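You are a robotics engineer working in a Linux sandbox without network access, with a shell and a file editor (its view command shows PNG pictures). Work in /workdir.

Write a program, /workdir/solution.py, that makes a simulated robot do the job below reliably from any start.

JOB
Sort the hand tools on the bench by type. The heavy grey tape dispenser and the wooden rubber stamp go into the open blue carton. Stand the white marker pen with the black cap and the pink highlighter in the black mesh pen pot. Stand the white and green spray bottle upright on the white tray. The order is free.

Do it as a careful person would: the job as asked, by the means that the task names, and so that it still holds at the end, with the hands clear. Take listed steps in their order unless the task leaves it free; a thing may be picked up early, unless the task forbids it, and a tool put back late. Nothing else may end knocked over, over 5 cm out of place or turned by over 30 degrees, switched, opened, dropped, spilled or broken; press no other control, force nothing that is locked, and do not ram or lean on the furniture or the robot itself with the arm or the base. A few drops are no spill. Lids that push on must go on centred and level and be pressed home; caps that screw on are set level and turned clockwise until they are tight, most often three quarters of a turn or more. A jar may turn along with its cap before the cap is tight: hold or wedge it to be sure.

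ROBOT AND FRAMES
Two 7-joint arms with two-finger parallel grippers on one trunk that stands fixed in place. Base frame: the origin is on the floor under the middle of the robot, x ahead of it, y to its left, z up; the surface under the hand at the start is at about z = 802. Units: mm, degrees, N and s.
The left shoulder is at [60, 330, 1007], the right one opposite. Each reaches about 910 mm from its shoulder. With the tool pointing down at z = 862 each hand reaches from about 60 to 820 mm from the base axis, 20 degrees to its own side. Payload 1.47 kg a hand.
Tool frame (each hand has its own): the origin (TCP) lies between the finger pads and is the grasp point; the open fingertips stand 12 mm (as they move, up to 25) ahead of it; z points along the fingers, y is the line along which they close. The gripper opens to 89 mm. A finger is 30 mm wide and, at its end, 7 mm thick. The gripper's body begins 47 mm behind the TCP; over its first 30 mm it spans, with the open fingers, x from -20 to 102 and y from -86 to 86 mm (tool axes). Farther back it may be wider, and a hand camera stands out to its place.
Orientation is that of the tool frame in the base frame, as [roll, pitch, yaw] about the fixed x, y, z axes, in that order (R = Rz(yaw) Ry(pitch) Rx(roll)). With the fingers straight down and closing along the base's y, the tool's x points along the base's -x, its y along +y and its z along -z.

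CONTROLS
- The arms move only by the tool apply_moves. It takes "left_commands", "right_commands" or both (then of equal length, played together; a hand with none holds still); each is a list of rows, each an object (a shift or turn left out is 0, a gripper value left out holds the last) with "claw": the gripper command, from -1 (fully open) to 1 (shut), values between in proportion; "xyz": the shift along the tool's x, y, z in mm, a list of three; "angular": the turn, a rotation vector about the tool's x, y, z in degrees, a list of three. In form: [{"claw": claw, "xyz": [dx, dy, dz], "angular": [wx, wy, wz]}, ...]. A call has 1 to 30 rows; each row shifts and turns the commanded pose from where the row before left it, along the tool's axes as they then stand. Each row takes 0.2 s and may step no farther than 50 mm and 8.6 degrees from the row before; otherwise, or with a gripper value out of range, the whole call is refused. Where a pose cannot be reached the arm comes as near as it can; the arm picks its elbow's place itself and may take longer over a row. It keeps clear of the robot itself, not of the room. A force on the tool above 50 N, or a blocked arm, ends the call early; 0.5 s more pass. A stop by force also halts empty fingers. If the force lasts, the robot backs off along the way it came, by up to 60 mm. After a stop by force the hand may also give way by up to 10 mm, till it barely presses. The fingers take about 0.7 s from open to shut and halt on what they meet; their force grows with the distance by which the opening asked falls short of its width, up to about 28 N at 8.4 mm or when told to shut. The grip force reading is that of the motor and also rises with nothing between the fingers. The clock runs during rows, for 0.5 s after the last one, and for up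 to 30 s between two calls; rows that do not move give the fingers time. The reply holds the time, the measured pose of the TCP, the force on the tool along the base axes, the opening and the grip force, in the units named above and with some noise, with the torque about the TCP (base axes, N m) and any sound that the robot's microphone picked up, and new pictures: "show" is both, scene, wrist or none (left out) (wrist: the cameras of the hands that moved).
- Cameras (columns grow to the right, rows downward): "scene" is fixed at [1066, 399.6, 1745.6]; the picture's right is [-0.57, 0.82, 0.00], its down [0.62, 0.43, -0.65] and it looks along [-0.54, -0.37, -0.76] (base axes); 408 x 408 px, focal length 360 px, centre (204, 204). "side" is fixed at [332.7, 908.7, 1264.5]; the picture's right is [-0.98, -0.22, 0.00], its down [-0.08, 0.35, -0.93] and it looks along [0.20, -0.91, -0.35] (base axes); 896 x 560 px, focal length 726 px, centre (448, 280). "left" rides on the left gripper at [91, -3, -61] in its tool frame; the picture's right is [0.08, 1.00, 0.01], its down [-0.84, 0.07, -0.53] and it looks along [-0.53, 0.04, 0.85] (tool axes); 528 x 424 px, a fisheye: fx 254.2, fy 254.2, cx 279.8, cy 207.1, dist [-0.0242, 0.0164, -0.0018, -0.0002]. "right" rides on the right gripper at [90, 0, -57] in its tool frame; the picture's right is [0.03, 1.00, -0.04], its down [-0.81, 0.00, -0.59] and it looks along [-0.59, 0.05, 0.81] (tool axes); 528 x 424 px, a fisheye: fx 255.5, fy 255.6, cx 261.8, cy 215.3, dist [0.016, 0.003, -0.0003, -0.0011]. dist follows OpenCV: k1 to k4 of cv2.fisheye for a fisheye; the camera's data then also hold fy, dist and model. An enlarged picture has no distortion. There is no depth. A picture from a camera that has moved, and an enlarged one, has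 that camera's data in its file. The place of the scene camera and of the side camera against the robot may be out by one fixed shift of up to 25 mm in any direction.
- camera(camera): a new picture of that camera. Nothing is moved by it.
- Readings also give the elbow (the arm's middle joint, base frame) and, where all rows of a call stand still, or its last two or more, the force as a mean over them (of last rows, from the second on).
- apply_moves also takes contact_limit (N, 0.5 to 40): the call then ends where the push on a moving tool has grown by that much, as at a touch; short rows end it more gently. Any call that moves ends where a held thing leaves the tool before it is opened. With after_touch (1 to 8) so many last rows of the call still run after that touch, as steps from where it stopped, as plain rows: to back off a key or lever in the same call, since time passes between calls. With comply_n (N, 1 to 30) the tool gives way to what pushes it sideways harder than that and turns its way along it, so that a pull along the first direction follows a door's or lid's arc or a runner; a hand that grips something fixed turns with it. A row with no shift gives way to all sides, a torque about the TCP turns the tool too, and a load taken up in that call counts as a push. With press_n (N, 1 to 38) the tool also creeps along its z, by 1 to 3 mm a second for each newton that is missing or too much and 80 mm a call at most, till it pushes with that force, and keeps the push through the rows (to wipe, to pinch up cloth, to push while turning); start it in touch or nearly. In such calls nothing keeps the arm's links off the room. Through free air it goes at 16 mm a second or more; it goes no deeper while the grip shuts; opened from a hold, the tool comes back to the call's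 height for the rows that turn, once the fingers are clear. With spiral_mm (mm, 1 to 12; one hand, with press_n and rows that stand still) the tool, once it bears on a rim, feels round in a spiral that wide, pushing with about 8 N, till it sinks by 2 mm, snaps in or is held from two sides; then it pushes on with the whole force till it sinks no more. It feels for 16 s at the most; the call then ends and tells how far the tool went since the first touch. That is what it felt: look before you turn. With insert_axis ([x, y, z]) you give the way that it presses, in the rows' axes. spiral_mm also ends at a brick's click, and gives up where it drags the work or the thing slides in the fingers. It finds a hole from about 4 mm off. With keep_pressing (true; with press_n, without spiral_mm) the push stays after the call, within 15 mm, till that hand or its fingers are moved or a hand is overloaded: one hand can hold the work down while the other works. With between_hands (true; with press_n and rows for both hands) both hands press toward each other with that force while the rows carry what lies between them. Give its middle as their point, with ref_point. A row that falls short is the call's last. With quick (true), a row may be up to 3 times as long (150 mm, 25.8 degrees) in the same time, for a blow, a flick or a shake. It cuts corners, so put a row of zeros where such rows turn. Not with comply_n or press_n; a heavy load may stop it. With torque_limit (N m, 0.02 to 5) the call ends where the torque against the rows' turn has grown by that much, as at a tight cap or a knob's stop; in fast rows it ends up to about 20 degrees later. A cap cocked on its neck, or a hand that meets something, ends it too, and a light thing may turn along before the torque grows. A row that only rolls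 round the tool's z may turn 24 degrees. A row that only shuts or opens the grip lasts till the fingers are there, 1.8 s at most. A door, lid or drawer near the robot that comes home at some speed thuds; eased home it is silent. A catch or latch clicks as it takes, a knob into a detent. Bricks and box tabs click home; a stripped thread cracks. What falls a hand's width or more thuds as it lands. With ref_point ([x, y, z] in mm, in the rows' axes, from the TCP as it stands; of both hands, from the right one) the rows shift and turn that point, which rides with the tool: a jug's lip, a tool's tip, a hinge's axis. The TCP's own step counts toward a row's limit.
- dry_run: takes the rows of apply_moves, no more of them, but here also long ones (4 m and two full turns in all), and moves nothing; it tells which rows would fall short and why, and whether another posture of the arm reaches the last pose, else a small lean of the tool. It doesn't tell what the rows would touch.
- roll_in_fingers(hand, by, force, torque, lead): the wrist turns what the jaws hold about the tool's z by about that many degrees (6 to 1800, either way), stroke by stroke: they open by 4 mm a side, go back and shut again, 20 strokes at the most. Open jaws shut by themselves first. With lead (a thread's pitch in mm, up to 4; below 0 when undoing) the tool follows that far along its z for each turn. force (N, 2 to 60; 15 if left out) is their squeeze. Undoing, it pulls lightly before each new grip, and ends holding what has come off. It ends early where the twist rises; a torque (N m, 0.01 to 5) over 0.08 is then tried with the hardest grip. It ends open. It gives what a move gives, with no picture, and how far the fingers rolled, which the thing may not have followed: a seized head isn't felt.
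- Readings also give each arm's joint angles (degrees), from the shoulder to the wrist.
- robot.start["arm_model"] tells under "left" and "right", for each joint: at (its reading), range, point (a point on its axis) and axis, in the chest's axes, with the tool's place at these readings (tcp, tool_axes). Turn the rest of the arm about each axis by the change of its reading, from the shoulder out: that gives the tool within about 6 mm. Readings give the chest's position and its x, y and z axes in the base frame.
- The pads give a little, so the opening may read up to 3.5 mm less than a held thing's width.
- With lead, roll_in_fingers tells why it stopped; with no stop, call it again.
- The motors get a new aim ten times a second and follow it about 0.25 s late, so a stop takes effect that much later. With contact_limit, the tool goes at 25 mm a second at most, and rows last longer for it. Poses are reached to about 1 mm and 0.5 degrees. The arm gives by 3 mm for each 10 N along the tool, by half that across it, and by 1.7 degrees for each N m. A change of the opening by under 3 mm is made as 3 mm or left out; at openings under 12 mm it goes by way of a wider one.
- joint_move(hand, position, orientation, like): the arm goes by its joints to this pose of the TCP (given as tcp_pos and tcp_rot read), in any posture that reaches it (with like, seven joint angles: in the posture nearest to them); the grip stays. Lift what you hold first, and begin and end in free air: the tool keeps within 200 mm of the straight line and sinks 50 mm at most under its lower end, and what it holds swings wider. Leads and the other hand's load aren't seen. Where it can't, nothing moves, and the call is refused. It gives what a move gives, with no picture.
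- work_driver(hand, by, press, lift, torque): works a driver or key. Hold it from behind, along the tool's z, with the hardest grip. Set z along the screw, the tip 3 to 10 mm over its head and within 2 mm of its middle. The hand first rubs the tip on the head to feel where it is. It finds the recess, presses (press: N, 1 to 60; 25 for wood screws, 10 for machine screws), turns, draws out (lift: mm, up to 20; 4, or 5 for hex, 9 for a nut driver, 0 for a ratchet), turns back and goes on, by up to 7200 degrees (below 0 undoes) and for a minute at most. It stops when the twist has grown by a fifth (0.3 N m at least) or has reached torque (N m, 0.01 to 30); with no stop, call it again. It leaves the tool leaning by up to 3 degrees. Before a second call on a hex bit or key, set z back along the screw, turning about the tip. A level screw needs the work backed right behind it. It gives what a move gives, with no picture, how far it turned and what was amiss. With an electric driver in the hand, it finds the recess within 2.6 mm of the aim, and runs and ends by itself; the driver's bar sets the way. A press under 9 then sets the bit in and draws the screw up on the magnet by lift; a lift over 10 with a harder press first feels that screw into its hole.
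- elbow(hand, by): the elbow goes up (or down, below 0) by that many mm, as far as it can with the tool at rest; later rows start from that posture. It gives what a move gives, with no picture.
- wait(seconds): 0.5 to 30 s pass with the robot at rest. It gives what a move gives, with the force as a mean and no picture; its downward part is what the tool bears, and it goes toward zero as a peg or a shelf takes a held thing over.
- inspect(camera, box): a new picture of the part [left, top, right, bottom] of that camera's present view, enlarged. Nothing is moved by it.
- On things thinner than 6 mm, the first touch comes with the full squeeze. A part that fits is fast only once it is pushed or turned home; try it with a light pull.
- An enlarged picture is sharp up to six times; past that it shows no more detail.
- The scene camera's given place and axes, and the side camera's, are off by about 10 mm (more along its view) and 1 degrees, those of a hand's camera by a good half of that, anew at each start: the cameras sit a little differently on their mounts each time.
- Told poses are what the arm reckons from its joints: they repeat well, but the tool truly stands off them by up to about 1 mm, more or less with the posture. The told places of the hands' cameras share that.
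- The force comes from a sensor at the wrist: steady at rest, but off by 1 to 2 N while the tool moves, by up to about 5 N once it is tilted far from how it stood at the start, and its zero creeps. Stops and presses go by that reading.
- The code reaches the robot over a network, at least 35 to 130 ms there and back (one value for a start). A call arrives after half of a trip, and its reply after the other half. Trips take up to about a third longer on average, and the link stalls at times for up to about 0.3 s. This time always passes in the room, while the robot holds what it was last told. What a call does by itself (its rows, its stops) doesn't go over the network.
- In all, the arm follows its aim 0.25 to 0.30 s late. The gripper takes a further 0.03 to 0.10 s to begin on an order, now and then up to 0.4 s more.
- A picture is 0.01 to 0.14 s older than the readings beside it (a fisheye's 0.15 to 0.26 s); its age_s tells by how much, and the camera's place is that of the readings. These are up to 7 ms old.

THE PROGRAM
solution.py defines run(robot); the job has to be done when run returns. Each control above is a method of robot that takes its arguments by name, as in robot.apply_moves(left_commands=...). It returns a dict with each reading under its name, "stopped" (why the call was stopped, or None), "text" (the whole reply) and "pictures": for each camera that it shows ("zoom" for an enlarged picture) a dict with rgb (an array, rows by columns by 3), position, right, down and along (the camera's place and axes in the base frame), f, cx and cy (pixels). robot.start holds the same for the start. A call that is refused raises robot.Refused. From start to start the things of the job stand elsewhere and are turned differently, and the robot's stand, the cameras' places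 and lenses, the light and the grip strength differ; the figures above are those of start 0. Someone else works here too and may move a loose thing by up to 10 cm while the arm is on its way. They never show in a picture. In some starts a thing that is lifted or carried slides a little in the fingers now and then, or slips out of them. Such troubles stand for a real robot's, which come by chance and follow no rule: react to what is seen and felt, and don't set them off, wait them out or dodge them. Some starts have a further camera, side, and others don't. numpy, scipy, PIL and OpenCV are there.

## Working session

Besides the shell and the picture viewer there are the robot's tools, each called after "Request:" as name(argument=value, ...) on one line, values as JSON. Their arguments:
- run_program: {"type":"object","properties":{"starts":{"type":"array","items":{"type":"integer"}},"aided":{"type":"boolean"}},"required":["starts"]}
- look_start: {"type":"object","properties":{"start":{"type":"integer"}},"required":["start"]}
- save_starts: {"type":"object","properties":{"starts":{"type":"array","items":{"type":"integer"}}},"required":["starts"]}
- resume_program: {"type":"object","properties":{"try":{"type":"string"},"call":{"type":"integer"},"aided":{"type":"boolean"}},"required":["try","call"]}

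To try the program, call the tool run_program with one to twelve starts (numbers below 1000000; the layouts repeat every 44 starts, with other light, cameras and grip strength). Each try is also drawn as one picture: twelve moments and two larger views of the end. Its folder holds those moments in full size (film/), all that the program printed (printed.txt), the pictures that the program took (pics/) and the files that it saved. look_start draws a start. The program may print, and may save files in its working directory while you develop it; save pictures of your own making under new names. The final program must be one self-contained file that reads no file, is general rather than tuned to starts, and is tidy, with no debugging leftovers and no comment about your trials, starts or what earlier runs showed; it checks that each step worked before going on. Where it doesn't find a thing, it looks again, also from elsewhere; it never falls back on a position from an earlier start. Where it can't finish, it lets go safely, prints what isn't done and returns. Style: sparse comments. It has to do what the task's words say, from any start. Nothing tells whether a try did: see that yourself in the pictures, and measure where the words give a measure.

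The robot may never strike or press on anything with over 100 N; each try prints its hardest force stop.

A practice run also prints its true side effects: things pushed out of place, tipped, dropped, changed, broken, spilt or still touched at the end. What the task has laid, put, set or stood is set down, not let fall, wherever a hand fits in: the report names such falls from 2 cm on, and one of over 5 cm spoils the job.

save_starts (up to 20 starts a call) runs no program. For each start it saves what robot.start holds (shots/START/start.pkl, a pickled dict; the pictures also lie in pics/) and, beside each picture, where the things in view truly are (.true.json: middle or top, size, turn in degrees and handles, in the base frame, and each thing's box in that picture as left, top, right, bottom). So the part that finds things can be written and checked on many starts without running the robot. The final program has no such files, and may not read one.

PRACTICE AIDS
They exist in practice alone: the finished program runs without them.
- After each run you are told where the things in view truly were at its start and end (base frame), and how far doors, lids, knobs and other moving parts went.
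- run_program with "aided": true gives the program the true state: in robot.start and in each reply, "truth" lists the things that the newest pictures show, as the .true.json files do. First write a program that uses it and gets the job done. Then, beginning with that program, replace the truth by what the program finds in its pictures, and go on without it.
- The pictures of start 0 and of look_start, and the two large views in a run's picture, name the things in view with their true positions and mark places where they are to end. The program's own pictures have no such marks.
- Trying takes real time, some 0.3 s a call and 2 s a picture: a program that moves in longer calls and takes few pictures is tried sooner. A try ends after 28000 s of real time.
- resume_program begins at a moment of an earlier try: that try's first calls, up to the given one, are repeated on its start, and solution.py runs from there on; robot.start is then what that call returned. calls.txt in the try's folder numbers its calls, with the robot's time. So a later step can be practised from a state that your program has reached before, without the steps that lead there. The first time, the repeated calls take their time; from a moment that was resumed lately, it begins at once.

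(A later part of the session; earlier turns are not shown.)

```bash
cd /workdir/dev; cat src/a_* src/b_* src/c_zscene.py
```

```text
"""Sort the bench: dispenser and stamp into the carton, pens into the pot, bottle onto the tray.

Poses are 4 x 4 matrices, or stacks of them, in the base frame; units are mm, degrees and N.
"""
import heapq
from contextlib import suppress
from dataclasses import dataclass, field
from itertools import combinations
from typing import Callable

import cv2
import numpy as np
from numpy.linalg import inv, norm
from scipy.spatial import ConvexHull
from scipy.spatial.distance import cdist
from scipy.spatial.transform import Rotation

X, Y, Z = np.eye(3)


# ---------------------------------------------------------------- geometry

def unit(v):
    return v / (norm(v, axis=-1, keepdims=True) + 1e-12)


def ramp(x, zero, one):
    return np.clip((x - zero) / (one - zero), 0, 1)


def grid(*axes):
    return [a.ravel() for a in np.meshgrid(*axes, indexing="ij")]


def pose(rotation=np.eye(3), position=(0, 0, 0)):
    position = np.asarray(position, float)
    frame = np.zeros(np.broadcast_shapes(rotation.shape[:-2], position.shape[:-1]) + (4, 4))
    frame[..., :3, :3], frame[..., :3, 3], frame[..., 3, 3] = rotation, position, 1
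    return frame


def shift(x=0, y=0, z=0):
    return pose(position=np.stack(np.broadcast_arrays(x, y, z), -1))


def rotate(vector):
    vector = np.asarray(vector, float)
    matrices = Rotation.from_rotvec(vector.reshape(-1, 3), degrees=True).as_matrix()
    return pose(matrices.reshape(vector.shape + (3,)))


def turn(axis, angle):
    return rotate(np.asarray(angle)[..., None] * axis)


def rotation_vector(frame):
    vectors = Rotation.from_matrix(frame[..., :3, :3].reshape(-1, 3, 3)).as_rotvec(degrees=True)
    return vectors.reshape(frame.shape[:-2] + (3,))


def origin(frame):
    return frame[..., :3, 3]


def carry(frame, points):
    return points @ frame[..., :3, :3].swapaxes(-1, -2) + frame[..., None, :3, 3]


def apart(a, b):
    """Distance and angle between poses."""
    return norm(origin(a) - origin(b), axis=-1), norm(rotation_vector(inv(a) @ b), axis=-1)


def blend(a, b, share, turned=None):
    share = np.asarray(share, float)[..., None]
    turned = share if turned is None else np.asarray(turned, float)[..., None]
    rotation = (a @ rotate(rotation_vector(inv(a) @ b) * turned))[..., :3, :3]
    return pose(rotation, origin(a) + share * (origin(b) - origin(a)))


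def heading(v):
    return np.degrees(np.arctan2(v[..., 1], v[..., 0]))


def tool_pose(position, azimuth, tilt):
    """The fingers lean from straight down toward the azimuth, with the camera on that side."""
    return pose(position=position) @ turn(Z, azimuth) @ turn(Y, -tilt) @ turn(X, 180)


def lattice(xs, ys, zs):
    return np.stack(grid(xs, ys, zs), -1).astype(float)


def oval(a, b, z, count=16):
    angle = np.arange(count) * 2 * np.pi / count
    return np.stack([a * np.cos(angle), b * np.sin(angle), np.full(count, z)], -1)


def loft(*rings):
    return np.vstack([oval(*ring) for ring in rings])


def rod(x0, x1, radius):
    return loft((radius, radius, x0), (radius, radius, x1))[:, [2, 0, 1]]


def wheel(x, z, radius, half):
    return loft((radius, radius, -half, 20), (radius, radius, half, 20))[:, [0, 2, 1]] + [x, 0, z]


def slab(half, *outline):
    return np.array([(x, y, z) for x, z in outline for y in (-half, half)], float)


def rounded(a, b, radius, z):
    corner = oval(radius, radius, z, 16)[1::2]
    return corner + np.sign(corner) * [a - radius, b - radius, 0]


def border(a, b, z):
    along = np.array([-0.8, 0, 0.8])
    return np.vstack([lattice(a * along, (-b, b), z), lattice((-a, a), b * along, z)])


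class Block:
    """An upright box, possibly with round corners or hollow, for keeping distances."""

    def __init__(self, xs, ys, zs, radius=0, wall=0):
        spans = np.array([xs, ys, zs], float)
        self.centre, self.half = spans.mean(1), abs(spans[:, 1] - spans[:, 0]) / 2
        self.corners, self.radius, self.wall = lattice(xs, ys, zs), radius, wall

    def outside(self, points):
        """Signed distance from the footprint."""
        x, y, _ = (abs(points - self.centre) - self.half + self.radius).T
        return np.hypot(x.clip(0), y.clip(0)) + np.maximum(x, y).clip(None, 0) - self.radius

    def distance(self, points):
        flat, z = self.outside(points), abs(points[:, 2] - self.centre[2]) - self.half[2]
        if self.wall:
            flat = abs(flat + self.wall / 2) - self.wall / 2
        return np.hypot(flat.clip(0), z.clip(0)) + np.maximum(flat, z).clip(None, 0)

    def balls(self, largest=14):
        """Rows of x, y, z and radius that fill the box."""
        radius = min(self.half.min(), largest)
        inner = self.half - radius
        counts = np.ceil(2 * inner / max(1.7 * radius, 9) - 0.25).astype(int) + 1
        centres = lattice(*[np.linspace(-h, h, n) if n > 1 else 0 for h, n in zip(inner, counts)])
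        return np.c_[centres + self.centre, np.full(len(centres), radius)]


class Part:
    """A convex piece of one colour, with samples along its edges."""

    def __init__(self, colour, points, spacing=5):
        hull = ConvexHull(points)
        self.colour, self.corners = colour, points[hull.vertices]
        self.planes = np.unique(hull.equations.round(5), axis=0)
        samples = []
        for face, neighbours in enumerate(hull.neighbors):
            for k, other in enumerate(neighbours):
                normals = hull.equations[[face, other], :3]
                if face < other and normals[0] @ normals[1] < 0.9999:
                    a, b = points[np.delete(hull.simplices[face], k)]
                    n = max(1, round(norm(b - a) / spacing))
                    samples += [(a + (b - a) * (i + 0.5) / n, (b - a) / n, *normals) for i in range(n)]
        self.samples = np.array(samples).swapaxes(0, 1)

    def outline(self, eye):
        """Points of the silhouette, their outward normals and the lengths they stand for."""
        points, steps, first, second = self.samples
        sight = unit(points - eye)
        keep = ((first * sight).sum(1) < 0) != ((second * sight).sum(1) < 0)
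        across = np.cross(steps[keep], sight[keep])
        outward = np.sign((across * (points[keep] - self.corners.mean(0))).sum(1))
        return points[keep], unit(across) * outward[:, None], norm(across, axis=1)

    def crossing(self, eye, points):
        """The share of the way from the eye to each point at which the ray enters; inf if never."""
        height = self.planes[:, :3] @ eye + self.planes[:, 3]
        rate = (points - eye) @ self.planes[:, :3].T + 1e-9
        share = -height / rate
        enter = np.where(rate < 0, share, 0).max(1)
        leave = np.where(rate > 0, share, np.inf).min(1)
        return np.where(enter < leave, enter, np.inf)


# ---------------------------------------------------------------- the things

@dataclass
class Grip:
    """Where to hold a thing: across `axis` if it is round, else closing along `axis`.

    The hand may tilt about the closing line, and roll about a round thing that lies flat.
    """
    point: tuple
    axis: np.ndarray
    width: float
    depth: float
    tilt: float
    round: bool = False
    cost: float = 0
    roll: float = 0


@dataclass(eq=False)
class Thing:
    """Probes are (colour, points); a leading '-' asks for any other colour."""
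    name: str
    parts: list
    probes: list
    blocks: list
    step: float = 5
    grips: tuple = ()
    rests: list = field(default_factory=lambda: [np.eye(4)])
    symmetry: float = 360
    centring: float = 0
    entry: float = 45
    opaque: bool = True
    keys: int = 1
    pose: np.ndarray = None
    lost: bool = True
    dropped: bool = False

    def __post_init__(self):
        self.corners = np.vstack([piece.corners for piece in self.parts or self.blocks])
        self.middle = (self.corners.min(0) + self.corners.max(0)) / 2
        self.radius = norm(self.corners - self.middle, axis=1).max()

    def centre(self, frame=None):
        return carry(self.pose if frame is None else frame, self.middle[None])[..., 0, :]

    def foot(self, frame=None):
        frame = self.pose if frame is None else frame
        return (frame[..., 2, :3] @ self.corners.T).min(-1) + frame[..., 2, 3]

    def resting(self, frame, level):
        return shift(z=level - self.foot(frame)) @ frame

    def balls(self):
        return np.vstack([block.balls() for block in self.blocks])

    def holds(self, points, margin):
        return self.blocks[0].outside(carry(inv(self.pose), points)) < -margin

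    def hides(self, eye, points):
        hidden = np.zeros(len(points), bool)
        if norm(np.cross(unit(points - eye), self.centre() - eye), axis=1).min() < self.radius:
            eye, points = carry(inv(self.pose), eye[None])[0], carry(inv(self.pose), points)
            for part in self.parts:
                hidden |= part.crossing(eye, points) < 1 - 2.5 / norm(points - eye, axis=1)
        return hidden

    def moved(self, before):
        return norm(carry(self.pose, self.corners) - carry(before, self.corners), axis=-1).max(-1)

    def nearest_twin(self, frame):
        """Of the poses that look just like this one, the nearest to the present pose."""
        twins = frame @ turn(Z, np.arange(0, 360, self.symmetry))
        return twins[self.moved(twins).argmin()]


def pen(name, half, radius, hold, bands, probes):
    grips = [Grip((end * hold, 0, 0), X, 2 * radius, radius - 1, 40, round=True) for end in (-1, 1)]
    return Thing(name, [Part(colour, rod(a, b, radius), 4) for colour, a, b in bands], probes,
                 [Block((-half, half), (-radius, radius), (-radius, radius))], 5, grips)


def catalogue():
    dispenser = Thing(
        "tape dispenser",
        [Part("tape", wheel(26.5, 39.5, 32.5, 9.5)), Part("dark", wheel(26.5, 39.5, 16, 22)),
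         Part("tape", slab(9.5, (20, 71.3), (-66, 56), (-66, 55.5))),
         Part(None, slab(29, (-75, 0), (75, 0), (72, 28), (-75, 32))),
         Part(None, slab(28, (-75, 0), (-50, 0), (-50, 35), (-62, 54), (-74, 54))),
         *[Part(None, slab(5.5, (-30, 30), (72, 28), (35, 52)) + [0, y, 0]) for y in (-23, 23)]],
        [("tape", lattice((26, 42, 10), 0, 62)),
         ("tape", np.array([(1, 0, 50), (-20, 0, 64), (-40, 0, 60), (-57, 0, 57)])),
         ("dark", lattice(24, (-16, 16), 52)), ("-tape", lattice((-50, -20, 30), (-22, 22), 64)),
         ("-tape", lattice((-78, 72), 0, 60))],
        [Block((-75, 75), (-29, 29), (0, 38)), Block((-75, -52), (-28, 28), (30, 57)),
         Block((-10, 65), (-29, 29), (25, 53)), Block((-6, 59), (-10, 10), (52, 72))],
        grips=[Grip((0, 0, 28), Y, 58, 16, 40), Grip((22, 0, 64), Y, 19, 7, 20, cost=2.2),
               Grip((15, 0, 35), Z, 71, 12, 40), *[Grip((x, 0, 20), Y, 58, 8, 40, cost=3) for x in (-28, 32)]],
        rests=[np.eye(4), turn(X, 90), turn(X, -90)])
    stamp = Thing(
        "rubber stamp",
        [Part("wood", np.vstack([rounded(31, 15.5, 3, 4), rounded(30.5, 15, 3, 18.5)]), 4),
         Part(None, lattice((-26, 26), (-18, 18), (0, 9)), 60), Part("wood", loft((8.5, 8.5, 18), (7, 7, 36)), 4),
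         Part("wood", loft((7, 7, 35), (13, 13, 50), (15.7, 15.7, 60), (13.8, 13.8, 70), (8, 8, 75), (1, 1, 78)), 4)],
        [("wood", lattice(0, 0, (62, 70, 50, 35))), ("wood", lattice((-24, 24), (-7, 7), 15)),
         ("-wood", oval(27, 27, 66, 8)), ("-wood", border(42, 27, 16))],
        [Block((-31, 31), (-16, 16), (0, 19)), Block((-16, 16), (-16, 16), (19, 78), 16)],
        grips=[Grip((0, 0, 60), Z, 31, 18, 50, round=True), Grip((0, 0, 60), Z, 31, 7, 50, round=True, cost=2, roll=18),
               Grip((0, 0, 10), X, 62, 4, 40, cost=3), Grip((0, 0, 39), Z, 78, 7, 40, cost=3)],
        rests=[np.eye(4), turn(X, 90), turn(Y, 105)], symmetry=180)
    bottle = Thing(
        "spray bottle",
        [Part("pale", loft((47, 24, 0), (53, 29, 8), (53, 29, 105), (47, 28, 120), (35, 23, 140)), 8),
         Part("pale", loft((35, 23, 139), (25, 20.5, 160), (15, 15, 183)), 6),
         Part("pale", loft((14, 14, 182), (14, 14, 210))),
         Part("green", loft((16.5, 16.5, 209), (16.5, 16.5, 227))), Part("green", loft((11, 11, 226), (11, 11, 240))),
         Part("bright", slab(12.5, (-46, 249), (-46, 269), (22, 269), (32, 262), (40, 232), (34, 227), (16, 239))),
         Part("green", lattice((-58, -46), (-8, 8), (252, 268)), 4),
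         Part("green", slab(7, (-42, 248), (-32, 246), (-39, 202), (-46, 202), (-47, 222)))],
        [("green", np.array([(0, 0, 218), (-52, 0, 260)])),
         ("green", np.array([(-42, 0, 210), (-42, 0, 228), (-8, 0, 218), (-52, 0, 260)])),
         ("bright", lattice((-32, -5, 22), 0, 264)), ("pale", lattice((-30, 0, 30), 0, 125)),
         ("-green", lattice((-80, 60), 0, (220, 260)))],
        [Block((-53, 53), (-29, 29), (0, 130), 25), Block((-35, 35), (-24, 24), (130, 168), 22),
         Block((-17, 17), (-17, 17), (168, 228), 17), Block((-58, 40), (-13, 13), (230, 270)),
         Block((-47, -38), (-7, 7), (202, 240))],
        grips=[Grip((0, 0, 253), Y, 26, 16, 90), Grip((0, 0, 205), Z, 33, 14, 90, round=True, cost=0.8, roll=32)],
        rests=[np.eye(4), *turn(X, 90) @ turn(Z, [0, 180, 90, 270, 45, 135, 225, 315])], keys=2)
    highlighter = pen(
        "highlighter", 61, 8.2, 53,
        [("pale", -61, -53), ("pink", -53, 17), ("bright", 17, 19), ("pink", 19, 61)],
        [("pink", lattice((0, -15, -32, -47), 0, 2)), ("pink", lattice((28, 42, 55), 0, 2)),
         ("-pink", lattice(-57, 0, 2)), ("-pink", lattice((-40, 0, 40), (-19, 19), 2)),
         ("-pink", lattice((-63, 70), 0, 2))])
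    marker = pen(
        "marker pen", 67.5, 8.7, 57,
        [("dark", -67.5, -59.5), ("bright", -59.5, 19), ("dark", 19, 67.5)],
        [("dark", lattice((43, 27, 59), 0, 5)), ("-dark", lattice((30, 55), -21, 6)),
         ("-dark", lattice((30, 55), 21, 6)), ("bright", lattice((-52, -42), 0, 6)),
         ("bright", lattice((0, 11), 0, 6)), ("-bright", lattice((-63.5, 25), 0, 6))])
    carton = Thing(
        "carton",
        [Part("blue", lattice(xs, ys, zs), 10) for xs, ys, zs in (
            ((-100, -98), (-140, 140), (0, 110)), ((98, 100), (-140, 140), (0, 110)),
            ((-100, 100), (-140, -138), (0, 110)), ((-100, 100), (138, 140), (0, 110)),
            ((-100, 100), (-140, 140), (0, 1)))],
        [("blue", border(88, 128, 105)), ("blue", border(88, 128, 10)), ("-blue", border(116, 156, 112))],
        [Block((-100, 100), (-140, 140), (0, 110), wall=3)], 12, symmetry=180, entry=138)
    pot = Thing(
        "pen pot",
        [Part("dark", loft((40, 40, 92, 32), (40, 40, 98, 32))), Part("dark", loft((40, 40, 0, 32), (40, 40, 6, 32)))],
        [("dark", np.vstack([[(0, 0, 3)], oval(30, 30, 3, 6)])), ("dark", oval(37, 37, 94, 12)),
         ("-dark", oval(51, 51, 98, 8)), ("-dark", oval(54, 54, 0, 8))],
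        [Block((-40, 40), (-40, 40), (0, 98), 40, wall=4)], symmetry=1, entry=124, opaque=False)
    tray = Thing(
        "tray",
        [Part("white", np.vstack([rounded(149, 111.5, 14, 16), rounded(149, 111.5, 14, 18)]), 10),
         Part(None, lattice((-110, 110), (-70, 70), (0, 16)), 600)],
        [("white", lattice((0, -70, 70), (0, -50, 50), 5)), ("white", border(130, 93, 10)),
         ("-white", border(166, 129, 20))],
        [Block((-150, 150), (-113, 113), (0, 19), 14, wall=8)], 12, symmetry=180, centring=1.5, opaque=False)
    along = np.array([0, -250, 250, -500, 500])
    shelf = Thing(
        "shelf",
        [Part(None, lattice((285, 290), (-600, 600), (0, 620)), 600),
         *[Part("steel", slab(600, (-5, z), (5, z + 42), (7, z + 42)), 20) for z in (298, 578)]],
        [("steel", lattice(0, along, 320)), ("steel", lattice(0, along, (587, 611))), ("dark", lattice(0, along, 565)),
         ("red", lattice((-150, 0, 150), (830, 1000), (80, 280))), ("-steel", lattice(0, along, (285, 353))),
         ("steel", lattice(0, (-585, 585), (320, 600))), ("-steel", lattice(0, (-615, 615), (320, 600))),
         ("dark", lattice(285, 575, (420, 500))), ("-dark", lattice(285, 680, (420, 500)))],
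        [Block((-10, 400), (-620, 620), (295, 900)), Block((10, 400), (-150, 150), (195, 300)),
         Block((270, 400), (-700, 1300), (0, 900)), Block((-310, 300), (-700, -430), (0, 130)),
         Block((-300, 250), (712, 1118), (170, 385), 70), Block((-265, 215), (735, 1095), (0, 170)),
         Block((-350, -275), (800, 1030), (150, 350))], 12, opaque=False)
    return carton, shelf, tray, pot, bottle, dispenser, stamp, highlighter, marker


BENCH_HEIGHT, FLOOR = 800, 4
BENCH_FROM_SHELF = Block((-595, 280), (-620, 1250), (-30, 0))
class Scene:
    """Where the things are, as far as the pictures have shown."""

    def __init__(self):
        self.things = catalogue()
        self.carton, self.shelf, self.tray, self.pot, self.bottle, dispenser, stamp, highlighter, marker = self.things
        self.homes = {self.bottle: self.tray, dispenser: self.carton, stamp: self.carton,
                      highlighter: self.pot, marker: self.pot}
        self.better_after = {stamp: dispenser, marker: highlighter}
        self.level, self.bare = BENCH_HEIGHT, np.zeros((0, 3))

    def known(self, but=None):
        return [thing for thing in self.things if thing.pose is not None and thing is not but]

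    def on_bench(self, points, margin):
        if self.shelf.pose is None:
            return np.ones(len(points), bool)
        return BENCH_FROM_SHELF.outside(carry(inv(self.shelf.pose), points)) < -margin

    def ground(self, points):
        """The height of whatever would bear a thing at these points."""
        heights = np.full(len(points), float(self.level))
        for holder in (self.carton, self.tray, self.pot):
            if holder.pose is not None:
                heights[holder.holds(points, 0)] = self.level + FLOOR
        return heights

    def at_home(self, thing):
        home = self.homes[thing]
        if thing.pose is None or home.pose is None or thing.foot() > self.level + 25:
            return False
        if home is self.tray:
            return thing.pose[2, 2] > 0.99 and home.holds(carry(thing.pose, thing.parts[0].corners), 0).all()
        return home.holds(thing.centre()[None], 5)[0] and (home is self.carton or abs(thing.pose[2, 0]) > 0.7)

    def contents(self, holder):
        return [thing for thing, home in self.homes.items() if home is holder and self.at_home(thing)]

    def map_bench(self, views):
        """Note the spots of bare bench, well away from its edges."""
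        spots = lattice(range(300, 800, 40), range(-600, 800, 40), self.level)
        share, _ = colour_share(views, "bench", spots[:, None] + loft((35, 35, 0, 6), (75, 75, 0, 12)))
        self.bare = spots[(share.mean(1) > 0.7) & self.on_bench(spots, 90) & (self.ground(spots) == self.level)]

    def settled(self, thing):
        """The pose that a thing takes once it is let go."""
        if self.homes[thing] is self.pot and self.at_home(thing):
            return thing.resting(thing.pose, self.level + FLOOR)
        ups = np.array([thing.pose[:3, :3] @ rest[2, :3] for rest in thing.rests])
        rotation = Rotation.align_vectors([Z], [ups[ups[:, 2].argmax()]])[0].as_matrix()
        upright = pose(rotation @ thing.pose[:3, :3], origin(thing.pose))
        return thing.resting(upright, self.ground(thing.centre()[None])[0])

    def search(self, thing, views, near=None):
        """The likeliest pose of a thing, all over the bench or near a point, and its score."""
        others = self.known(thing)
        spots = lattice(np.arange(50, 1300, thing.step), np.arange(-900, 1300, thing.step), self.level)
        if near is not None:
            spots = spots[norm((spots - near)[:, :2], axis=1) < 115 + thing.radius / 2]
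        if thing is self.shelf:
            frames = guesses(thing, views, spots, np.eye(4), np.arange(-60, 60, 2))
            frame, score = best_fit(thing, frames, views, others)
            slid = best_guesses(thing, frame @ shift(y=np.arange(-400, 400, 5)), views, 1) if score else []
            return best_fit(thing, slid, views, others)
        spots, results = spots[self.on_bench(spots, -130 if thing is self.bottle else -25)], [(None, 0)]
        if thing in self.homes:
            spots[:, 2] = self.ground(spots)
        if self.homes.get(thing) is self.pot and self.pot.pose is not None:
            x, y, yaw, lean = grid(*[range(-24, 25, 6)] * 2, range(0, 360, 10), (90, -90, 78, -78, 69, -69, 61, -61))
            frames = self.pot.pose @ shift(x, y) @ turn(Z, yaw) @ turn(Y, lean)
            frames = thing.resting(frames, self.level + FLOOR)
            frames = frames[clearance(carry_balls(frames, thing.balls()), [self.pot]) > -5]
            results.append(best_fit(thing, best_guesses(thing, frames, views, 3), views, others, LEANING))
        yaws = np.arange(0, 360, 360 if thing is self.pot else 6)
        stances = [(spots, rest) for rest in thing.rests]
        if self.homes.get(thing) is self.carton and self.carton.pose is not None:
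            by_wall = spots[self.carton.holds(spots, -110)]
            rim = spots[self.carton.holds(spots, -30)]
            rim[:, 2] = self.level + self.carton.corners[:, 2].max()
            stances += [(rim, np.eye(4)), (by_wall, turn(Y, 55)), (by_wall, turn(Y, -55))]
        for footing, rest in stances:
            if len(footing) and max(score for _, score in results) < SURE:
                frames = guesses(thing, views, footing, rest, yaws)
                spread = ANY_HEIGHT if thing is self.carton else ON_SURFACE if rest[2, 2] == 1 else LEANING
                results.append(best_fit(thing, frames, views, others, spread))
        frame, score = max(results, key=lambda result: result[1])
        if thing in self.homes and 0 < score < SURE:
            propped = best_fit(thing, shift(z=[0, 10]) @ frame, views, others, LEANING)
            return propped if propped[1] > score + 0.15 else (frame, score)
        return frame, score

    def find(self, thing, views):
        frame, score = self.search(thing, views)
        if score > FOUND:
            thing.pose, thing.lost = frame, False
            if thing is self.carton:
                self.level = thing.foot()
        return score > FOUND

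    def track(self, thing, views, least=0):
        """Follow a thing's shifts over `least` mm; None if its place is hidden, False if it is gone."""
        others = self.known(thing)
        if least:
            views = [view for view in views if unit(view.eye - thing.centre())[2] > 0.38]
        if not views or agreement(thing, thing.pose, views, others)[1] < (0.7 if least else 0.4):
            return None
        spread = np.multiply(ON_SURFACE if thing.pose[2, 2] > 0.9999 else LEANING, (0.15, 0.15, 1, 1, 1, 0.25))
        frame, score = best_fit(thing, [thing.pose], views, others, spread)
        if score < SURE:
            elsewhere = self.search(thing, views, thing.centre())
            if elsewhere[1] > max(score + (0.13 if thing.lost else 0.22), FOUND):
                frame, score = elsewhere
        thing.lost = score < STILL_THERE
        if thing.lost:
            return False
        frame = thing.nearest_twin(frame)
        if thing.moved(frame) > 10:
            for inner in self.contents(thing):
                inner.pose = frame @ inv(thing.pose) @ inner.pose
        if thing.moved(frame) > least:
            thing.pose = frame
        return True
```

```bash
cd /workdir/dev; cat src/c_vision.py src/d_arm.py
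```

```text
# ---------------------------------------------------------------- vision

# Memberships by log lightness, log red/green and log blue/green, all relative to the bench.
COLOURS = {
    "dark": lambda light, r, b: ramp(light, -0.45, -0.8) * ramp(np.hypot(r, b), 0.35, 0.2),
    "white": lambda light, r, b: ramp(light, 0.05, 0.28) * ramp(np.hypot(r, b), 0.16, 0.09),
    "bright": lambda light, r, b: ramp(light, -0.4, 0.25) * ramp(np.hypot(r, b), 0.2, 0.1),
    "bench": lambda light, r, b: ramp(abs(light), 0.55, 0.3) * ramp(np.hypot(r, b), 0.14, 0.07),
    "pale": lambda light, r, b: ramp(light, -0.6, 0.1) * ramp(np.hypot(r, b), 0.2, 0.1),
    "pink": lambda light, r, b: ramp(r, 0.1, 0.22) * ramp(r, 0.75, 0.6) * ramp(b, -0.05, 0.01),
    "wood": lambda light, r, b: ramp(b, -0.15, -0.25) * ramp(r + 0.5 * b, -0.03, 0.04) * ramp(r, 0.65, 0.5),
    "tape": lambda light, r, b: ramp(b, -0.13, -0.24) * ramp(r + 0.5 * b, 0.04, -0.02) * ramp(r, -0.03, 0.03),
    "green": lambda light, r, b: ramp(r, -0.12, -0.35) * ramp(b, -0.1, -0.3),
    "blue": lambda light, r, b: ramp(b - r, 0.11, 0.2) * ramp(r, 0.05, 0) * ramp(b, 0.03, 0.08),
    "steel": lambda light, r, b: ramp(b - r, 0.03, 0.09) * ramp(light, -0.3, 0.05),
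    "red": lambda light, r, b: ramp(r, 0.4, 0.6),
}
ON_SURFACE = (30, 30, 1, 0.01, 0.01, 20)
ANY_HEIGHT = (30, 30, 15, 0.01, 0.01, 20)
LEANING = (20, 20, 6, 10, 10, 15)
IN_HAND = (6, 0.7, 6, 1.5, 12, 1.5)
STILL_THERE, FOUND, SURE = 0.22, 0.33, 0.55
MOST_PER_VIEW = 5


class View:
    """An undistorted picture, with the robot's own body masked out."""

    def __init__(self, picture, hand, blocks, balls):
        self.rgb, self.hand, self.blocks, self.balls = picture["rgb"], hand, blocks, balls
        self.focal, self.middle = picture["f"], np.array([picture["cx"], picture["cy"]]) - 0.5
        self.told = camera_pose(picture)

    def logs(self):
        return np.log(cv2.GaussianBlur(self.rgb.astype(np.float32), (0, 0), 0.7) + 8)

    def mount(self, correction):
        self.frame = self.told @ correction
        self.eye, self.inward = origin(self.frame), inv(self.frame)
        self.clear = np.zeros(self.rgb.shape[:2], np.uint8)
        self.clear[2:-2, 2:-2] = 1
        outlines = list(self.blocks)
        for *centre, radius in self.balls:
            sight = unit(centre - self.eye)
            side = unit(np.cross(sight, self.frame[:3, 1]))
            outlines.append(centre + oval(radius, radius, 0, 10) @ [side, np.cross(sight, side), sight])
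        for corners in outlines:
            depth = carry(self.inward, corners)[:, 2:] - 8
            front, back = grid(np.flatnonzero(depth > 0), np.flatnonzero(depth <= 0))
            cuts = corners[front] + (corners[back] - corners[front]) * depth[front] / (depth[front] - depth[back])
            corners = np.vstack([corners[depth[:, 0] > 0], cuts])
            if len(corners) > 2:
                cv2.fillConvexPoly(self.clear, cv2.convexHull(self.project(corners).astype(np.int32)), 0)

    def balance(self, grey):
        red, green, blue = cv2.split(self.logs() - grey.astype(np.float32))
        self.tones = cv2.merge([(red + green + blue) / 3, red - green, blue - green])
        self.maps = {}

    def colour(self, name):
        if name not in self.maps:
            self.maps[name] = COLOURS[name](*cv2.split(self.tones))
        return self.maps[name]

    def project(self, points):
        local = points @ self.inward[:3, :3].T + self.inward[:3, 3]
        return local[..., :2] * (self.focal / np.maximum(local[..., 2:], 1e-3)) + self.middle

    def pixels(self, points, others=()):
        """Flat pixel indices of points, and whether each is in plain view past the other things."""
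        height, width = self.clear.shape
        spot = (self.project(points) + 0.5).clip(0, (width - 1, height - 1)).astype(np.int32)
        index = spot[..., 1] * width + spot[..., 0]
        seen = self.clear.ravel()[index] > 0
        for other in others:
            if other.opaque and seen.any():
                seen[seen] = ~other.hides(self.eye, points[seen])
        return index, seen


def camera_pose(picture):
    axes = np.array([picture["right"], picture["down"], picture["along"]]).T
    return pose(Rotation.from_matrix(axes).as_matrix(), picture["position"])


def bench_grey(views, points):
    """The commonest colour at these points."""
    logs = np.vstack([view.logs().reshape(-1, 3)[index[seen]]
                      for view in views for index, seen in [view.pixels(points)]])
    grey = np.median(logs, 0)
    for _ in range(8):
        light = (logs - grey).mean(1, keepdims=True)
        weight = np.exp(-(light[:, 0] / 0.25) ** 2 - (norm(logs - grey - light, axis=1) / 0.05) ** 2)
        grey = weight @ logs / weight.sum()
    return grey


def feature_matches(views):
    """Rows of two view numbers, the two rays in camera axes and the feature's size."""
    sift = cv2.SIFT_create(nfeatures=1500, contrastThreshold=0.02, enable_precise_upscale=True)
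    features, matches = {}, []
    for number, view in enumerate(views):
        grey = cv2.cvtColor(view.rgb, cv2.COLOR_RGB2GRAY)
        grey = cv2.convertScaleAbs(grey, alpha=min(2, 170 / max(np.percentile(grey, 90), 1)))
        spots, codes = sift.detectAndCompute(grey, cv2.erode(view.clear, np.ones((15, 15))))
        if len(spots) > 2:
            rays = np.c_[(np.array([s.pt for s in spots]) - view.middle) / view.focal, np.ones(len(spots))]
            features[number] = unit(rays), unit(np.sqrt(codes)), np.array([s.size for s in spots])
    for i, j in combinations(features, 2):
        (rays_i, codes_i, size_i), (rays_j, codes_j, size_j) = features[i], features[j]
        base = origin(views[i].told) - origin(views[j].told)
        if norm(base) < 30:
            continue
        planes = unit(np.cross(rays_i @ views[i].told[:3, :3].T, base))
        likeness = (codes_i @ codes_j.T) * (abs(planes @ views[j].told[:3, :3] @ rays_j.T) < 0.06)
        own, nearest = np.arange(len(rays_i)), np.argsort(-likeness, 1)[:, :2]
        best, second = np.sqrt((2 - 2 * likeness[own[:, None], nearest]).clip(0)).T
        sure = (best < np.minimum(0.75 * second, 0.4)) & (likeness.argmax(0)[nearest[:, 0]] == own)
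        matches += [(i, j, *rays_i[a], *rays_j[b], max(size_i[a], size_j[b]))
                    for a, b in zip(own[sure], nearest[sure, 0])]
    return np.unique(np.array(matches).reshape(-1, 9), axis=0)


def calibrate(views):
    """How each hand camera really sits on its mount, from features seen in several views."""
    matches = feature_matches(views)
    first, second = matches[:, :2].astype(int).T
    told = np.array([view.told for view in views])
    hands = [int(view.hand == "right") for view in views]
    spread = np.repeat([[3.5, 0.45]] * 2 + [[0.4, 0.06]] * len(views), 3, axis=1)

    def corrections(x):
        x = x.reshape(-1, 6) * spread
        return pose(position=x[:, :3]) @ rotate(x[:, 3:])

    def errors(x):
        frames = corrections(x)
        frames = told @ frames[hands] @ frames[2:]
        a = np.einsum("nij,nj->ni", frames[first, :3, :3], matches[:, 2:5])
        b = np.einsum("nij,nj->ni", frames[second, :3, :3], matches[:, 5:8])
        base = origin(frames)[first] - origin(frames)[second]
        plane_a, plane_b = np.cross(base, a), np.cross(base, b)
        scale = np.hypot(norm(plane_a, axis=1), norm(plane_b, axis=1)) * np.hypot(1, matches[:, 8] / 6)
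        return 300 * (plane_a * b).sum(1) / scale

    x, steps = np.zeros(spread.size), np.eye(spread.size)
    for tolerance in (4, 4, 2, 2, 1, 1, 0.5, 0.5, 0.3, 0.3, 0.3, 0.3):
        error = errors(x)
        slopes = np.array([(errors(x + 1e-3 * step) - error) / 1e-3 for step in steps])
        weight = 1 / (1 + (error / tolerance) ** 2) / max(tolerance, 0.4) ** 2
        x -= np.linalg.solve(slopes * weight @ slopes.T + steps, slopes @ (weight * error) + x)
    return dict(zip(("left", "right"), corrections(x)))


def colour_share(views, colour, points, others=()):
    """How much the points have a colour in the views that show them, and in how many those are."""
    total = count = 0
    for view in views:
        index, seen = view.pixels(points, others)
        total, count = total + view.colour(colour).ravel()[index] * seen, count + seen
    return total / np.maximum(count, 1), count


def probe_score(thing, frames, views, others=()):
    score = np.ones(len(frames))
    for number, (colour, points) in enumerate(thing.probes):
        alive = np.flatnonzero(score > max(0.12 * score.max(initial=0), 0.25 * 0.55 ** number))
        share, count = colour_share(views, colour.lstrip("-"), carry(frames[alive], points), others)
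        share = np.where(count, 1 - share if colour[0] == "-" else share, 0.4)
        factor = np.zeros(len(frames))
        factor[alive] = 0.05 + 0.95 * share.mean(1)
        score *= factor
    return score ** (1 / len(thing.probes))


def agreement(thing, frame, views, others):
    """Like probe_score, but without the probes that the thing itself covers; also the share in view."""
    colours = np.array([str(part.colour) for part in thing.parts])
    factors, shown = [], []
    for name, points in thing.probes:
        colour, wanted = name.lstrip("-"), name[0] != "-"
        total = count = 0
        for view in views:
            index, seen = view.pixels(carry(frame, points), others)
            if thing.opaque:
                eye = carry(inv(frame), view.eye[None])[0]
                entries = np.array([part.crossing(eye, points) for part in thing.parts])
                seen &= (np.isfinite(entries).any(0) & (colours[entries.argmin(0)] == colour)) == wanted
            share = view.colour(colour).ravel()[index]
            total, count = total + (share if wanted else 1 - share) * seen, count + seen
        factors.append(0.05 + 0.95 * np.where(count, total / np.maximum(count, 1), 0.55).mean())
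        shown += [(count > 0).mean()] * wanted
    return np.prod(factors) ** (1 / len(factors)), np.mean(shown)


def best_guesses(thing, frames, views, count):
    score, chosen = probe_score(thing, frames, views), []
    good = score >= max(0.25, 0.75 * score.max(initial=0))
    frames, score = frames[good], score[good]
    ends = carry(frames, np.array([thing.corners.min(0), thing.corners.max(0)]))
    while len(chosen) < count and score.any():
        best = score.argmax()
        chosen.append(best)
        score[norm(ends - ends[best], axis=2).max(1) < 5 * thing.step] = 0
    return frames[chosen]


def guesses(thing, views, spots, rest, yaws):
    """The likeliest of the poses that put a key probe over a spot of its colour."""
    rest, (colour, points), frames = thing.resting(rest, 0), thing.probes[0], []
    for key in carry(rest, points[:thing.keys]):
        share, _ = colour_share(views, colour, spots + key[2] * Z)
        hits = spots[share > max(0.15, 0.35 * share.max(initial=0))]
        stances = turn(Z, yaws) @ shift(-key[0], -key[1]) @ rest
        for some in np.array_split(hits, len(hits) // 300 + 1):
            frames.append(best_guesses(thing, (pose(position=some)[:, None] @ stances).reshape(-1, 4, 4), views, 4))
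    return best_guesses(thing, np.concatenate(frames), views, 4)


def visible_outline(thing, frame, view, others):
    """Per colour: the outline points in plain view, their outward normals and lengths."""
    eye = carry(inv(frame), view.eye[None])[0]
    for colour in sorted({part.colour for part in thing.parts if part.colour}):
        pieces = [part.outline(eye) for part in thing.parts if part.colour == colour]
        points, normals, lengths = map(np.concatenate, zip(*pieces))
        nearly = 1 - 2.5 / norm(points - eye, axis=1)
        keep = np.ones(len(points), bool)
        for part in thing.parts:
            keep &= part.crossing(eye, points - 0.3 * normals) > nearly - 0.02 * (part.colour == colour)
            if part.colour == colour:
                keep &= np.isinf(part.crossing(eye, points + 1.5 * normals))
        points, normals = carry(frame, points), normals @ frame[:3, :3].T
        keep &= view.pixels(points + 3 * normals)[1] & view.pixels(points - 3 * normals, others)[1]
        if keep.any():
            yield colour, points[keep], normals[keep], lengths[keep]


def find_edges(view, colour, points, normals, window):
    """For each outline point: how far out the picture's edge lies (mm), and how clear it is."""
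    spots = view.project(points)
    across = view.project(points + normals) - spots
    step = max(0.5, 0.8 / np.median(norm(across, axis=1)))
    reach = int(2 * window / step) + 5
    offsets = np.arange(-reach, reach + 1) * step
    where = (spots[:, None] + offsets[:, None] * across[:, None]).astype(np.float32)
    tones = cv2.remap(view.tones, where, None, cv2.INTER_LINEAR, borderMode=cv2.BORDER_REPLICATE)
    member = COLOURS[colour](*np.moveaxis(tones, -1, 0))
    tones = np.exp(tones[..., :1]) * np.dstack([np.ones_like(member), tones[..., 1:]])
    contrast = norm(tones[:, 3:-1] - tones[:, 1:-3], axis=2)
    inside, outside = cv2.dilate(member, np.ones((1, 4)), anchor=(3, 0))[:, :-4], member[:, 4:]
    faint = 0.02 + 0.05 * tones[..., 0].mean(1, keepdims=True)
    clarity = contrast / (contrast + faint) * (0.25 + 0.75 * inside) * (1 - 0.5 * outside)
    peak = (contrast[:, 1:-1] >= contrast[:, :-2]) & (contrast[:, 1:-1] >= contrast[:, 2:])
    clarity, offsets = clarity[:, 1:-1] * peak, offsets[3:-3]
    rows, best = np.arange(len(points)), (clarity * np.exp(-0.5 * (offsets / (window + step)) ** 2)).argmax(1)
    before, here, after = (contrast[rows, best + k] for k in range(3))
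    fraction = (0.5 * (after - before) / (2 * here - before - after + 1e-6)).clip(-0.5, 0.5)
    return offsets[best] + step * fraction, clarity[rows, best], step


def fit(thing, frame, views, others, spread=ON_SURFACE, pivot=None):
    """Slide a thing's outline onto the edges in the views; returns the pose and its support, 0 to 1."""
    pivot = pose(position=thing.centre(frame)) if pivot is None else pivot
    spread, local, x, support = np.array(spread, float), inv(pivot) @ frame, np.zeros(6), 0
    for window in np.geomspace(1.6 * thing.step, 1.5, 4 + thing.step // 4):
        rows = []
        for number, view in enumerate(views):
            for colour, points, normals, lengths in visible_outline(thing, frame, view, others):
                offsets, clarity, step = find_edges(view, colour, points, normals, window)
                normals = normals @ pivot[:3, :3]
                slopes = np.c_[normals, np.radians(np.cross(carry(inv(pivot), points), normals))] * spread
                noise = 0.4 + 0.3 * step + 0.001 * norm(points - view.eye, axis=1)
                lengths = lengths * (0.3 if colour == "pale" else 1)
                rows.append(np.c_[slopes, offsets, clarity, lengths, noise, np.full(len(noise), number)])
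        if not rows:
            return frame, 0
        rows = np.vstack(rows)
        slopes, (offsets, clarity, lengths, noise, source), change = rows[:, :6], rows[:, 6:].T, np.zeros(6)
        for tolerance in (window, 0.7 * window, 0.5 * window, 0.4 * window):
            miss = (offsets - slopes @ change) / (tolerance + noise)
            weight = clarity ** 2 * lengths / 5 / (1 + miss ** 2) ** 2
            weight /= noise ** 2 * (1 + np.bincount(source.astype(int), weight)[source.astype(int)] / MOST_PER_VIEW)
            change = np.linalg.solve(slopes.T * weight @ slopes + np.eye(6), slopes.T @ (weight * offsets) - x)
        x += change
        frame = pivot @ pose(position=(x * spread)[:3]) @ rotate((x * spread)[3:]) @ local
        close = abs(offsets - slopes @ change) < 1.5 * noise + 0.015 * thing.radius
        support = lengths @ (close * ramp(clarity, 0.15, 0.4)) / (lengths.sum() + 20)
    return frame, support


def best_fit(thing, frames, views, others, spread=ON_SURFACE, pivot=None):
    """The best of the fits that begin at these poses, and its score."""
    best, top = None, 0
    for frame in frames:
        frame, support = fit(thing, frame, views, others, spread, pivot)
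        score = support * agreement(thing, frame, views, others)[0]
        if score > top:
            best, top = frame, score
    return best, top


# ---------------------------------------------------------------- the arms

FULL_OPENING = 89
WRIST_BACK, WRIST_ASIDE, ARM_SPAN = 247, 76, 640


class Setback(Exception):
    """A step did not work out."""


def fingertip(opening):
    """How far the fingertips stand ahead of the TCP."""
    return np.sqrt(55 ** 2 - (opening / 2 - 9) ** 2) - 30


def lowest_tip(tools, opening):
    return carry(tools, lattice((-15, 15), (-opening / 2 - 13, opening / 2 + 13), fingertip(opening)))[..., 2].min(-1)


def release_opening(width):
    return min(width + 16, FULL_OPENING)


def hand_blocks(opening):
    tip, half = fingertip(opening), opening / 2
    blocks = [Block((-27, 27), (-52, 52), (-100, -47)), Block((-38, 38), (-50, 50), (-190, -95)),
              Block((-60, -30), (-19, 19), (-126, -82)), Block((74, 116), (-19, 19), (-102, -60)),
              Block((35, 80), (-8, 8), (-125, -92))]
    for side in (-1, 1):
        blocks += [Block((-15, 15), (side * half, side * (half + 7)), (tip - 14, tip)),
                   Block((-16, 16), (side * half, side * (half + 13)), (tip - 41, tip - 8)),
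                   Block((-15, 15), (side * (half + 2), side * (half + 22)), (tip - 60, tip - 40)),
                   Block((-15, 15), (side * half, side * (half + 36)), (tip - 72, tip - 52)),
                   Block((-12, 12), (side * (half + 20), side * (55 + 0.38 * opening)), (tip - 95, tip - 64))]
    return blocks


def hand_balls(opening):
    return np.vstack([block.balls(19) for block in hand_blocks(opening)])


def carry_balls(frames, balls):
    centres = carry(frames, balls[:, :3])
    return np.concatenate([centres, np.broadcast_to(balls[:, 3:], centres.shape[:-1] + (1,))], -1)


class Arm:
    """One arm's readings and kinematics."""

    def __init__(self, start, name):
        model = start["arm_model"][name]
        chest = pose(np.array(start["chest axes"]).T, start["chest position"])
        self.name = name
        self.side, self.other = (1, "right") if name == "left" else (-1, "left")
        self.zero, self.limits = np.array(model["at"]), np.array(model["range"]).T
        self.points = carry(chest, np.array(model["point"]))
        self.axes = unit(np.array(model["axis"])) @ chest[:3, :3].T
        self.skews = np.array([np.cross(np.eye(3), axis) for axis in self.axes])
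        self.flange = chest @ pose(Rotation.from_matrix(np.array(model["tool_axes"]).T).as_matrix(), model["tcp"])
        self.shoulder = self.points[0]
        self.read(start)
        self.lens = start["pictures"][name]
        self.camera = inv(self.tool) @ camera_pose(self.lens)
        self.correction, self.grey = np.eye(4), None
        self.held = self.hold = None
        self.load = 0

    def read(self, reply):
        rotation = Rotation.from_euler("xyz", reply[self.name + "_tcp_rot"], degrees=True).as_matrix()
        self.tool = pose(rotation, reply[self.name + "_tcp_pos"])
        self.joints = np.array(reply[self.name + "_joint angles"])
        self.opening = reply[self.name + "_grip_width"]
        self.force = np.array(reply[self.name + "_force"])

    def forward(self, joints):
        """Tool poses, joint points and joint axes for rows of joint angles."""
        angles = np.radians(joints - self.zero)[..., None, None]
        rotation, offset, points, axes = np.tile(np.eye(3), (len(joints), 1, 1)), 0, [], []
        for i, skew in enumerate(self.skews):
            points.append(rotation @ self.points[i] + offset)
            axes.append(rotation @ self.axes[i])
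            rotation = rotation @ (np.eye(3) + np.sin(angles[:, i]) * skew + (1 - np.cos(angles[:, i])) * (skew @ skew))
            offset = points[-1] - rotation @ self.points[i]
        return pose(rotation, offset) @ self.flange, np.stack(points, 1), np.stack(axes, 1)

    def follow(self, joints, paths):
        """Joint angles along paths of tool poses, and each path's strain (inf if it can't be followed)."""
        joints, track, strain = np.broadcast_to(joints, (len(paths), 7)), [], np.zeros(len(paths))
        for goal in paths.swapaxes(0, 1):
            before = joints
            for _ in range(3):
                tool, points, axes = self.forward(joints)
                twist = np.cross(tool[:, :3, :3], goal[:, :3, :3], axis=1).sum(2) / 2
                error = np.c_[origin(goal) - origin(tool), 300 * twist]
                slopes = np.concatenate([np.cross(axes, origin(tool)[:, None] - points), 300 * axes], 2)
                pull = np.linalg.solve(slopes.swapaxes(1, 2) @ slopes + 50 * np.eye(6), error[..., None])
                joints = (joints + np.degrees(slopes @ pull)[..., 0].clip(-25, 25)).clip(*self.limits)
            spare = np.minimum(joints - self.limits[0], self.limits[1] - joints).min(1)
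            span = norm(points[:, 4] - self.shoulder, axis=1)
            jump = abs(joints - before).max(1)
            cost = 2 * ramp(spare, 20, 0) + ramp(span, ARM_SPAN - 30, ARM_SPAN) + 2 * ramp(jump, 18, 40)
            lost = (norm(error, axis=1) > 4) | (spare < 2) | (span > ARM_SPAN + 3) | (jump > 40)
            strain = np.maximum(strain, np.where(lost, np.inf, cost))
            track.append(joints)
        return np.stack(track, 1), strain

    def awkwardness(self, tools):
        """A quick cost of tool poses: inf out of reach, more the farther the hand is twisted."""
        forward = tools[..., :3, 2]
        reach = origin(tools) - WRIST_BACK * forward - self.shoulder
        along = (reach * forward).sum(-1)
        span = np.hypot(along, norm(reach - along[..., None] * forward, axis=-1) - WRIST_ASIDE)
        twist = (1 - (unit(np.cross(reach, Z)) * tools[..., :3, 1]).sum(-1)) / 2
        return np.where((span > ARM_SPAN) | (span < 190), np.inf, twist ** 2 + ramp(span, ARM_SPAN - 40, ARM_SPAN))

    def link_balls(self, joints):
        _, points, axes = self.forward(joints.reshape(-1, 7))
        shoulder, elbow, wrist, knuckle = (points[:, i] for i in (0, 3, 4, 6))
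        forearm = axes[:, 4] * ((elbow - wrist) * axes[:, 4]).sum(1, keepdims=True)
        balls = [(knuckle + k * axes[:, 6], 46) for k in (-30, 30)]
        balls += [(wrist + k * axes[:, 5], 52) for k in (-40, 40)]
        balls += [(wrist + k * forearm, 62) for k in (0.2, 0.4, 0.6, 0.8)]
        balls += [(shoulder + k * (elbow - shoulder), 85) for k in (0, 0.35, 0.7, 1)]
        balls += [(shoulder - k * Z, 70) for k in (100, 200)]
        balls = np.stack([np.c_[centre, np.full(len(centre), radius)] for centre, radius in balls], 1)
        return balls.reshape(joints.shape[:-1] + balls.shape[1:])

    def balls(self):
        return np.vstack([self.link_balls(self.joints), carry_balls(self.tool, hand_balls(self.opening)[::4])])

    def outlines(self, camera):
        """Corners of the hand's pieces, a little enlarged, for masking pictures."""
        blocks = [block for block in hand_blocks(self.opening) if camera or block.centre[0] < 30]
        return [carry(self.tool, block.corners + 2 * np.sign(block.corners - block.centre)) for block in blocks]

    def window(self, target, radius):
        """The box of the camera's fisheye picture that shows a ball, or else the bench at large."""
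        size, focal = np.array(self.lens["rgb"].shape[1::-1]), self.lens["f"]
        aside, half = (0, -20), 175
        if target is not None:
            sight = carry(inv(self.tool @ self.camera), target[None])[0]
            half = int(np.clip(focal * radius / norm(sight), 45, 165))
            aside = (focal * np.arctan2(norm(sight[:2]), sight[2]) * unit(sight[:2])).clip(half - 195, 195 - half)
        middle = (np.array([self.lens["cx"], self.lens["cy"]]) + aside).clip(half, size - half).astype(int)
        return np.r_[middle - half, middle + half].tolist()

    def perch(self, target=None):
        """A pose high and to the side, with the camera turned toward the target."""
        position = np.array([330, 420 * self.side, 1320])
        sight = (np.array([650, 200 * self.side, BENCH_HEIGHT]) if target is None else target) - position
        lean = np.degrees(np.arctan2(norm(sight[:2]), -sight[2]))
        return tool_pose(position, np.clip(heading(sight + 150 * X), -50, 50), np.clip(lean + 22, 35, 65))

    def rows(self, frames, stride, swing=8):
        """Rows for apply_moves that lead through the poses, easing in and out."""
        frames = np.concatenate([[self.tool], frames])
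        distance, angle = apart(frames[:-1], frames[1:])
        effort = np.r_[0, np.cumsum(np.maximum(distance / stride, angle / swing) + 1e-6)]
        counts = np.arange(1, np.ceil(effort[-1]) + 3)
        pace = np.minimum(counts, counts[::-1]).clip(1, 3)
        marks = np.interp(pace.cumsum() / pace.sum() * effort[-1], effort, range(len(frames)))
        index = marks.astype(int).clip(0, len(frames) - 2)
        frames = np.concatenate([[self.tool], blend(frames[index], frames[index + 1], marks - index)])
        steps = inv(frames[:-1]) @ frames[1:]
        return [{"xyz": origin(step).tolist(), "angular": rotation_vector(step).tolist()} for step in steps]
```

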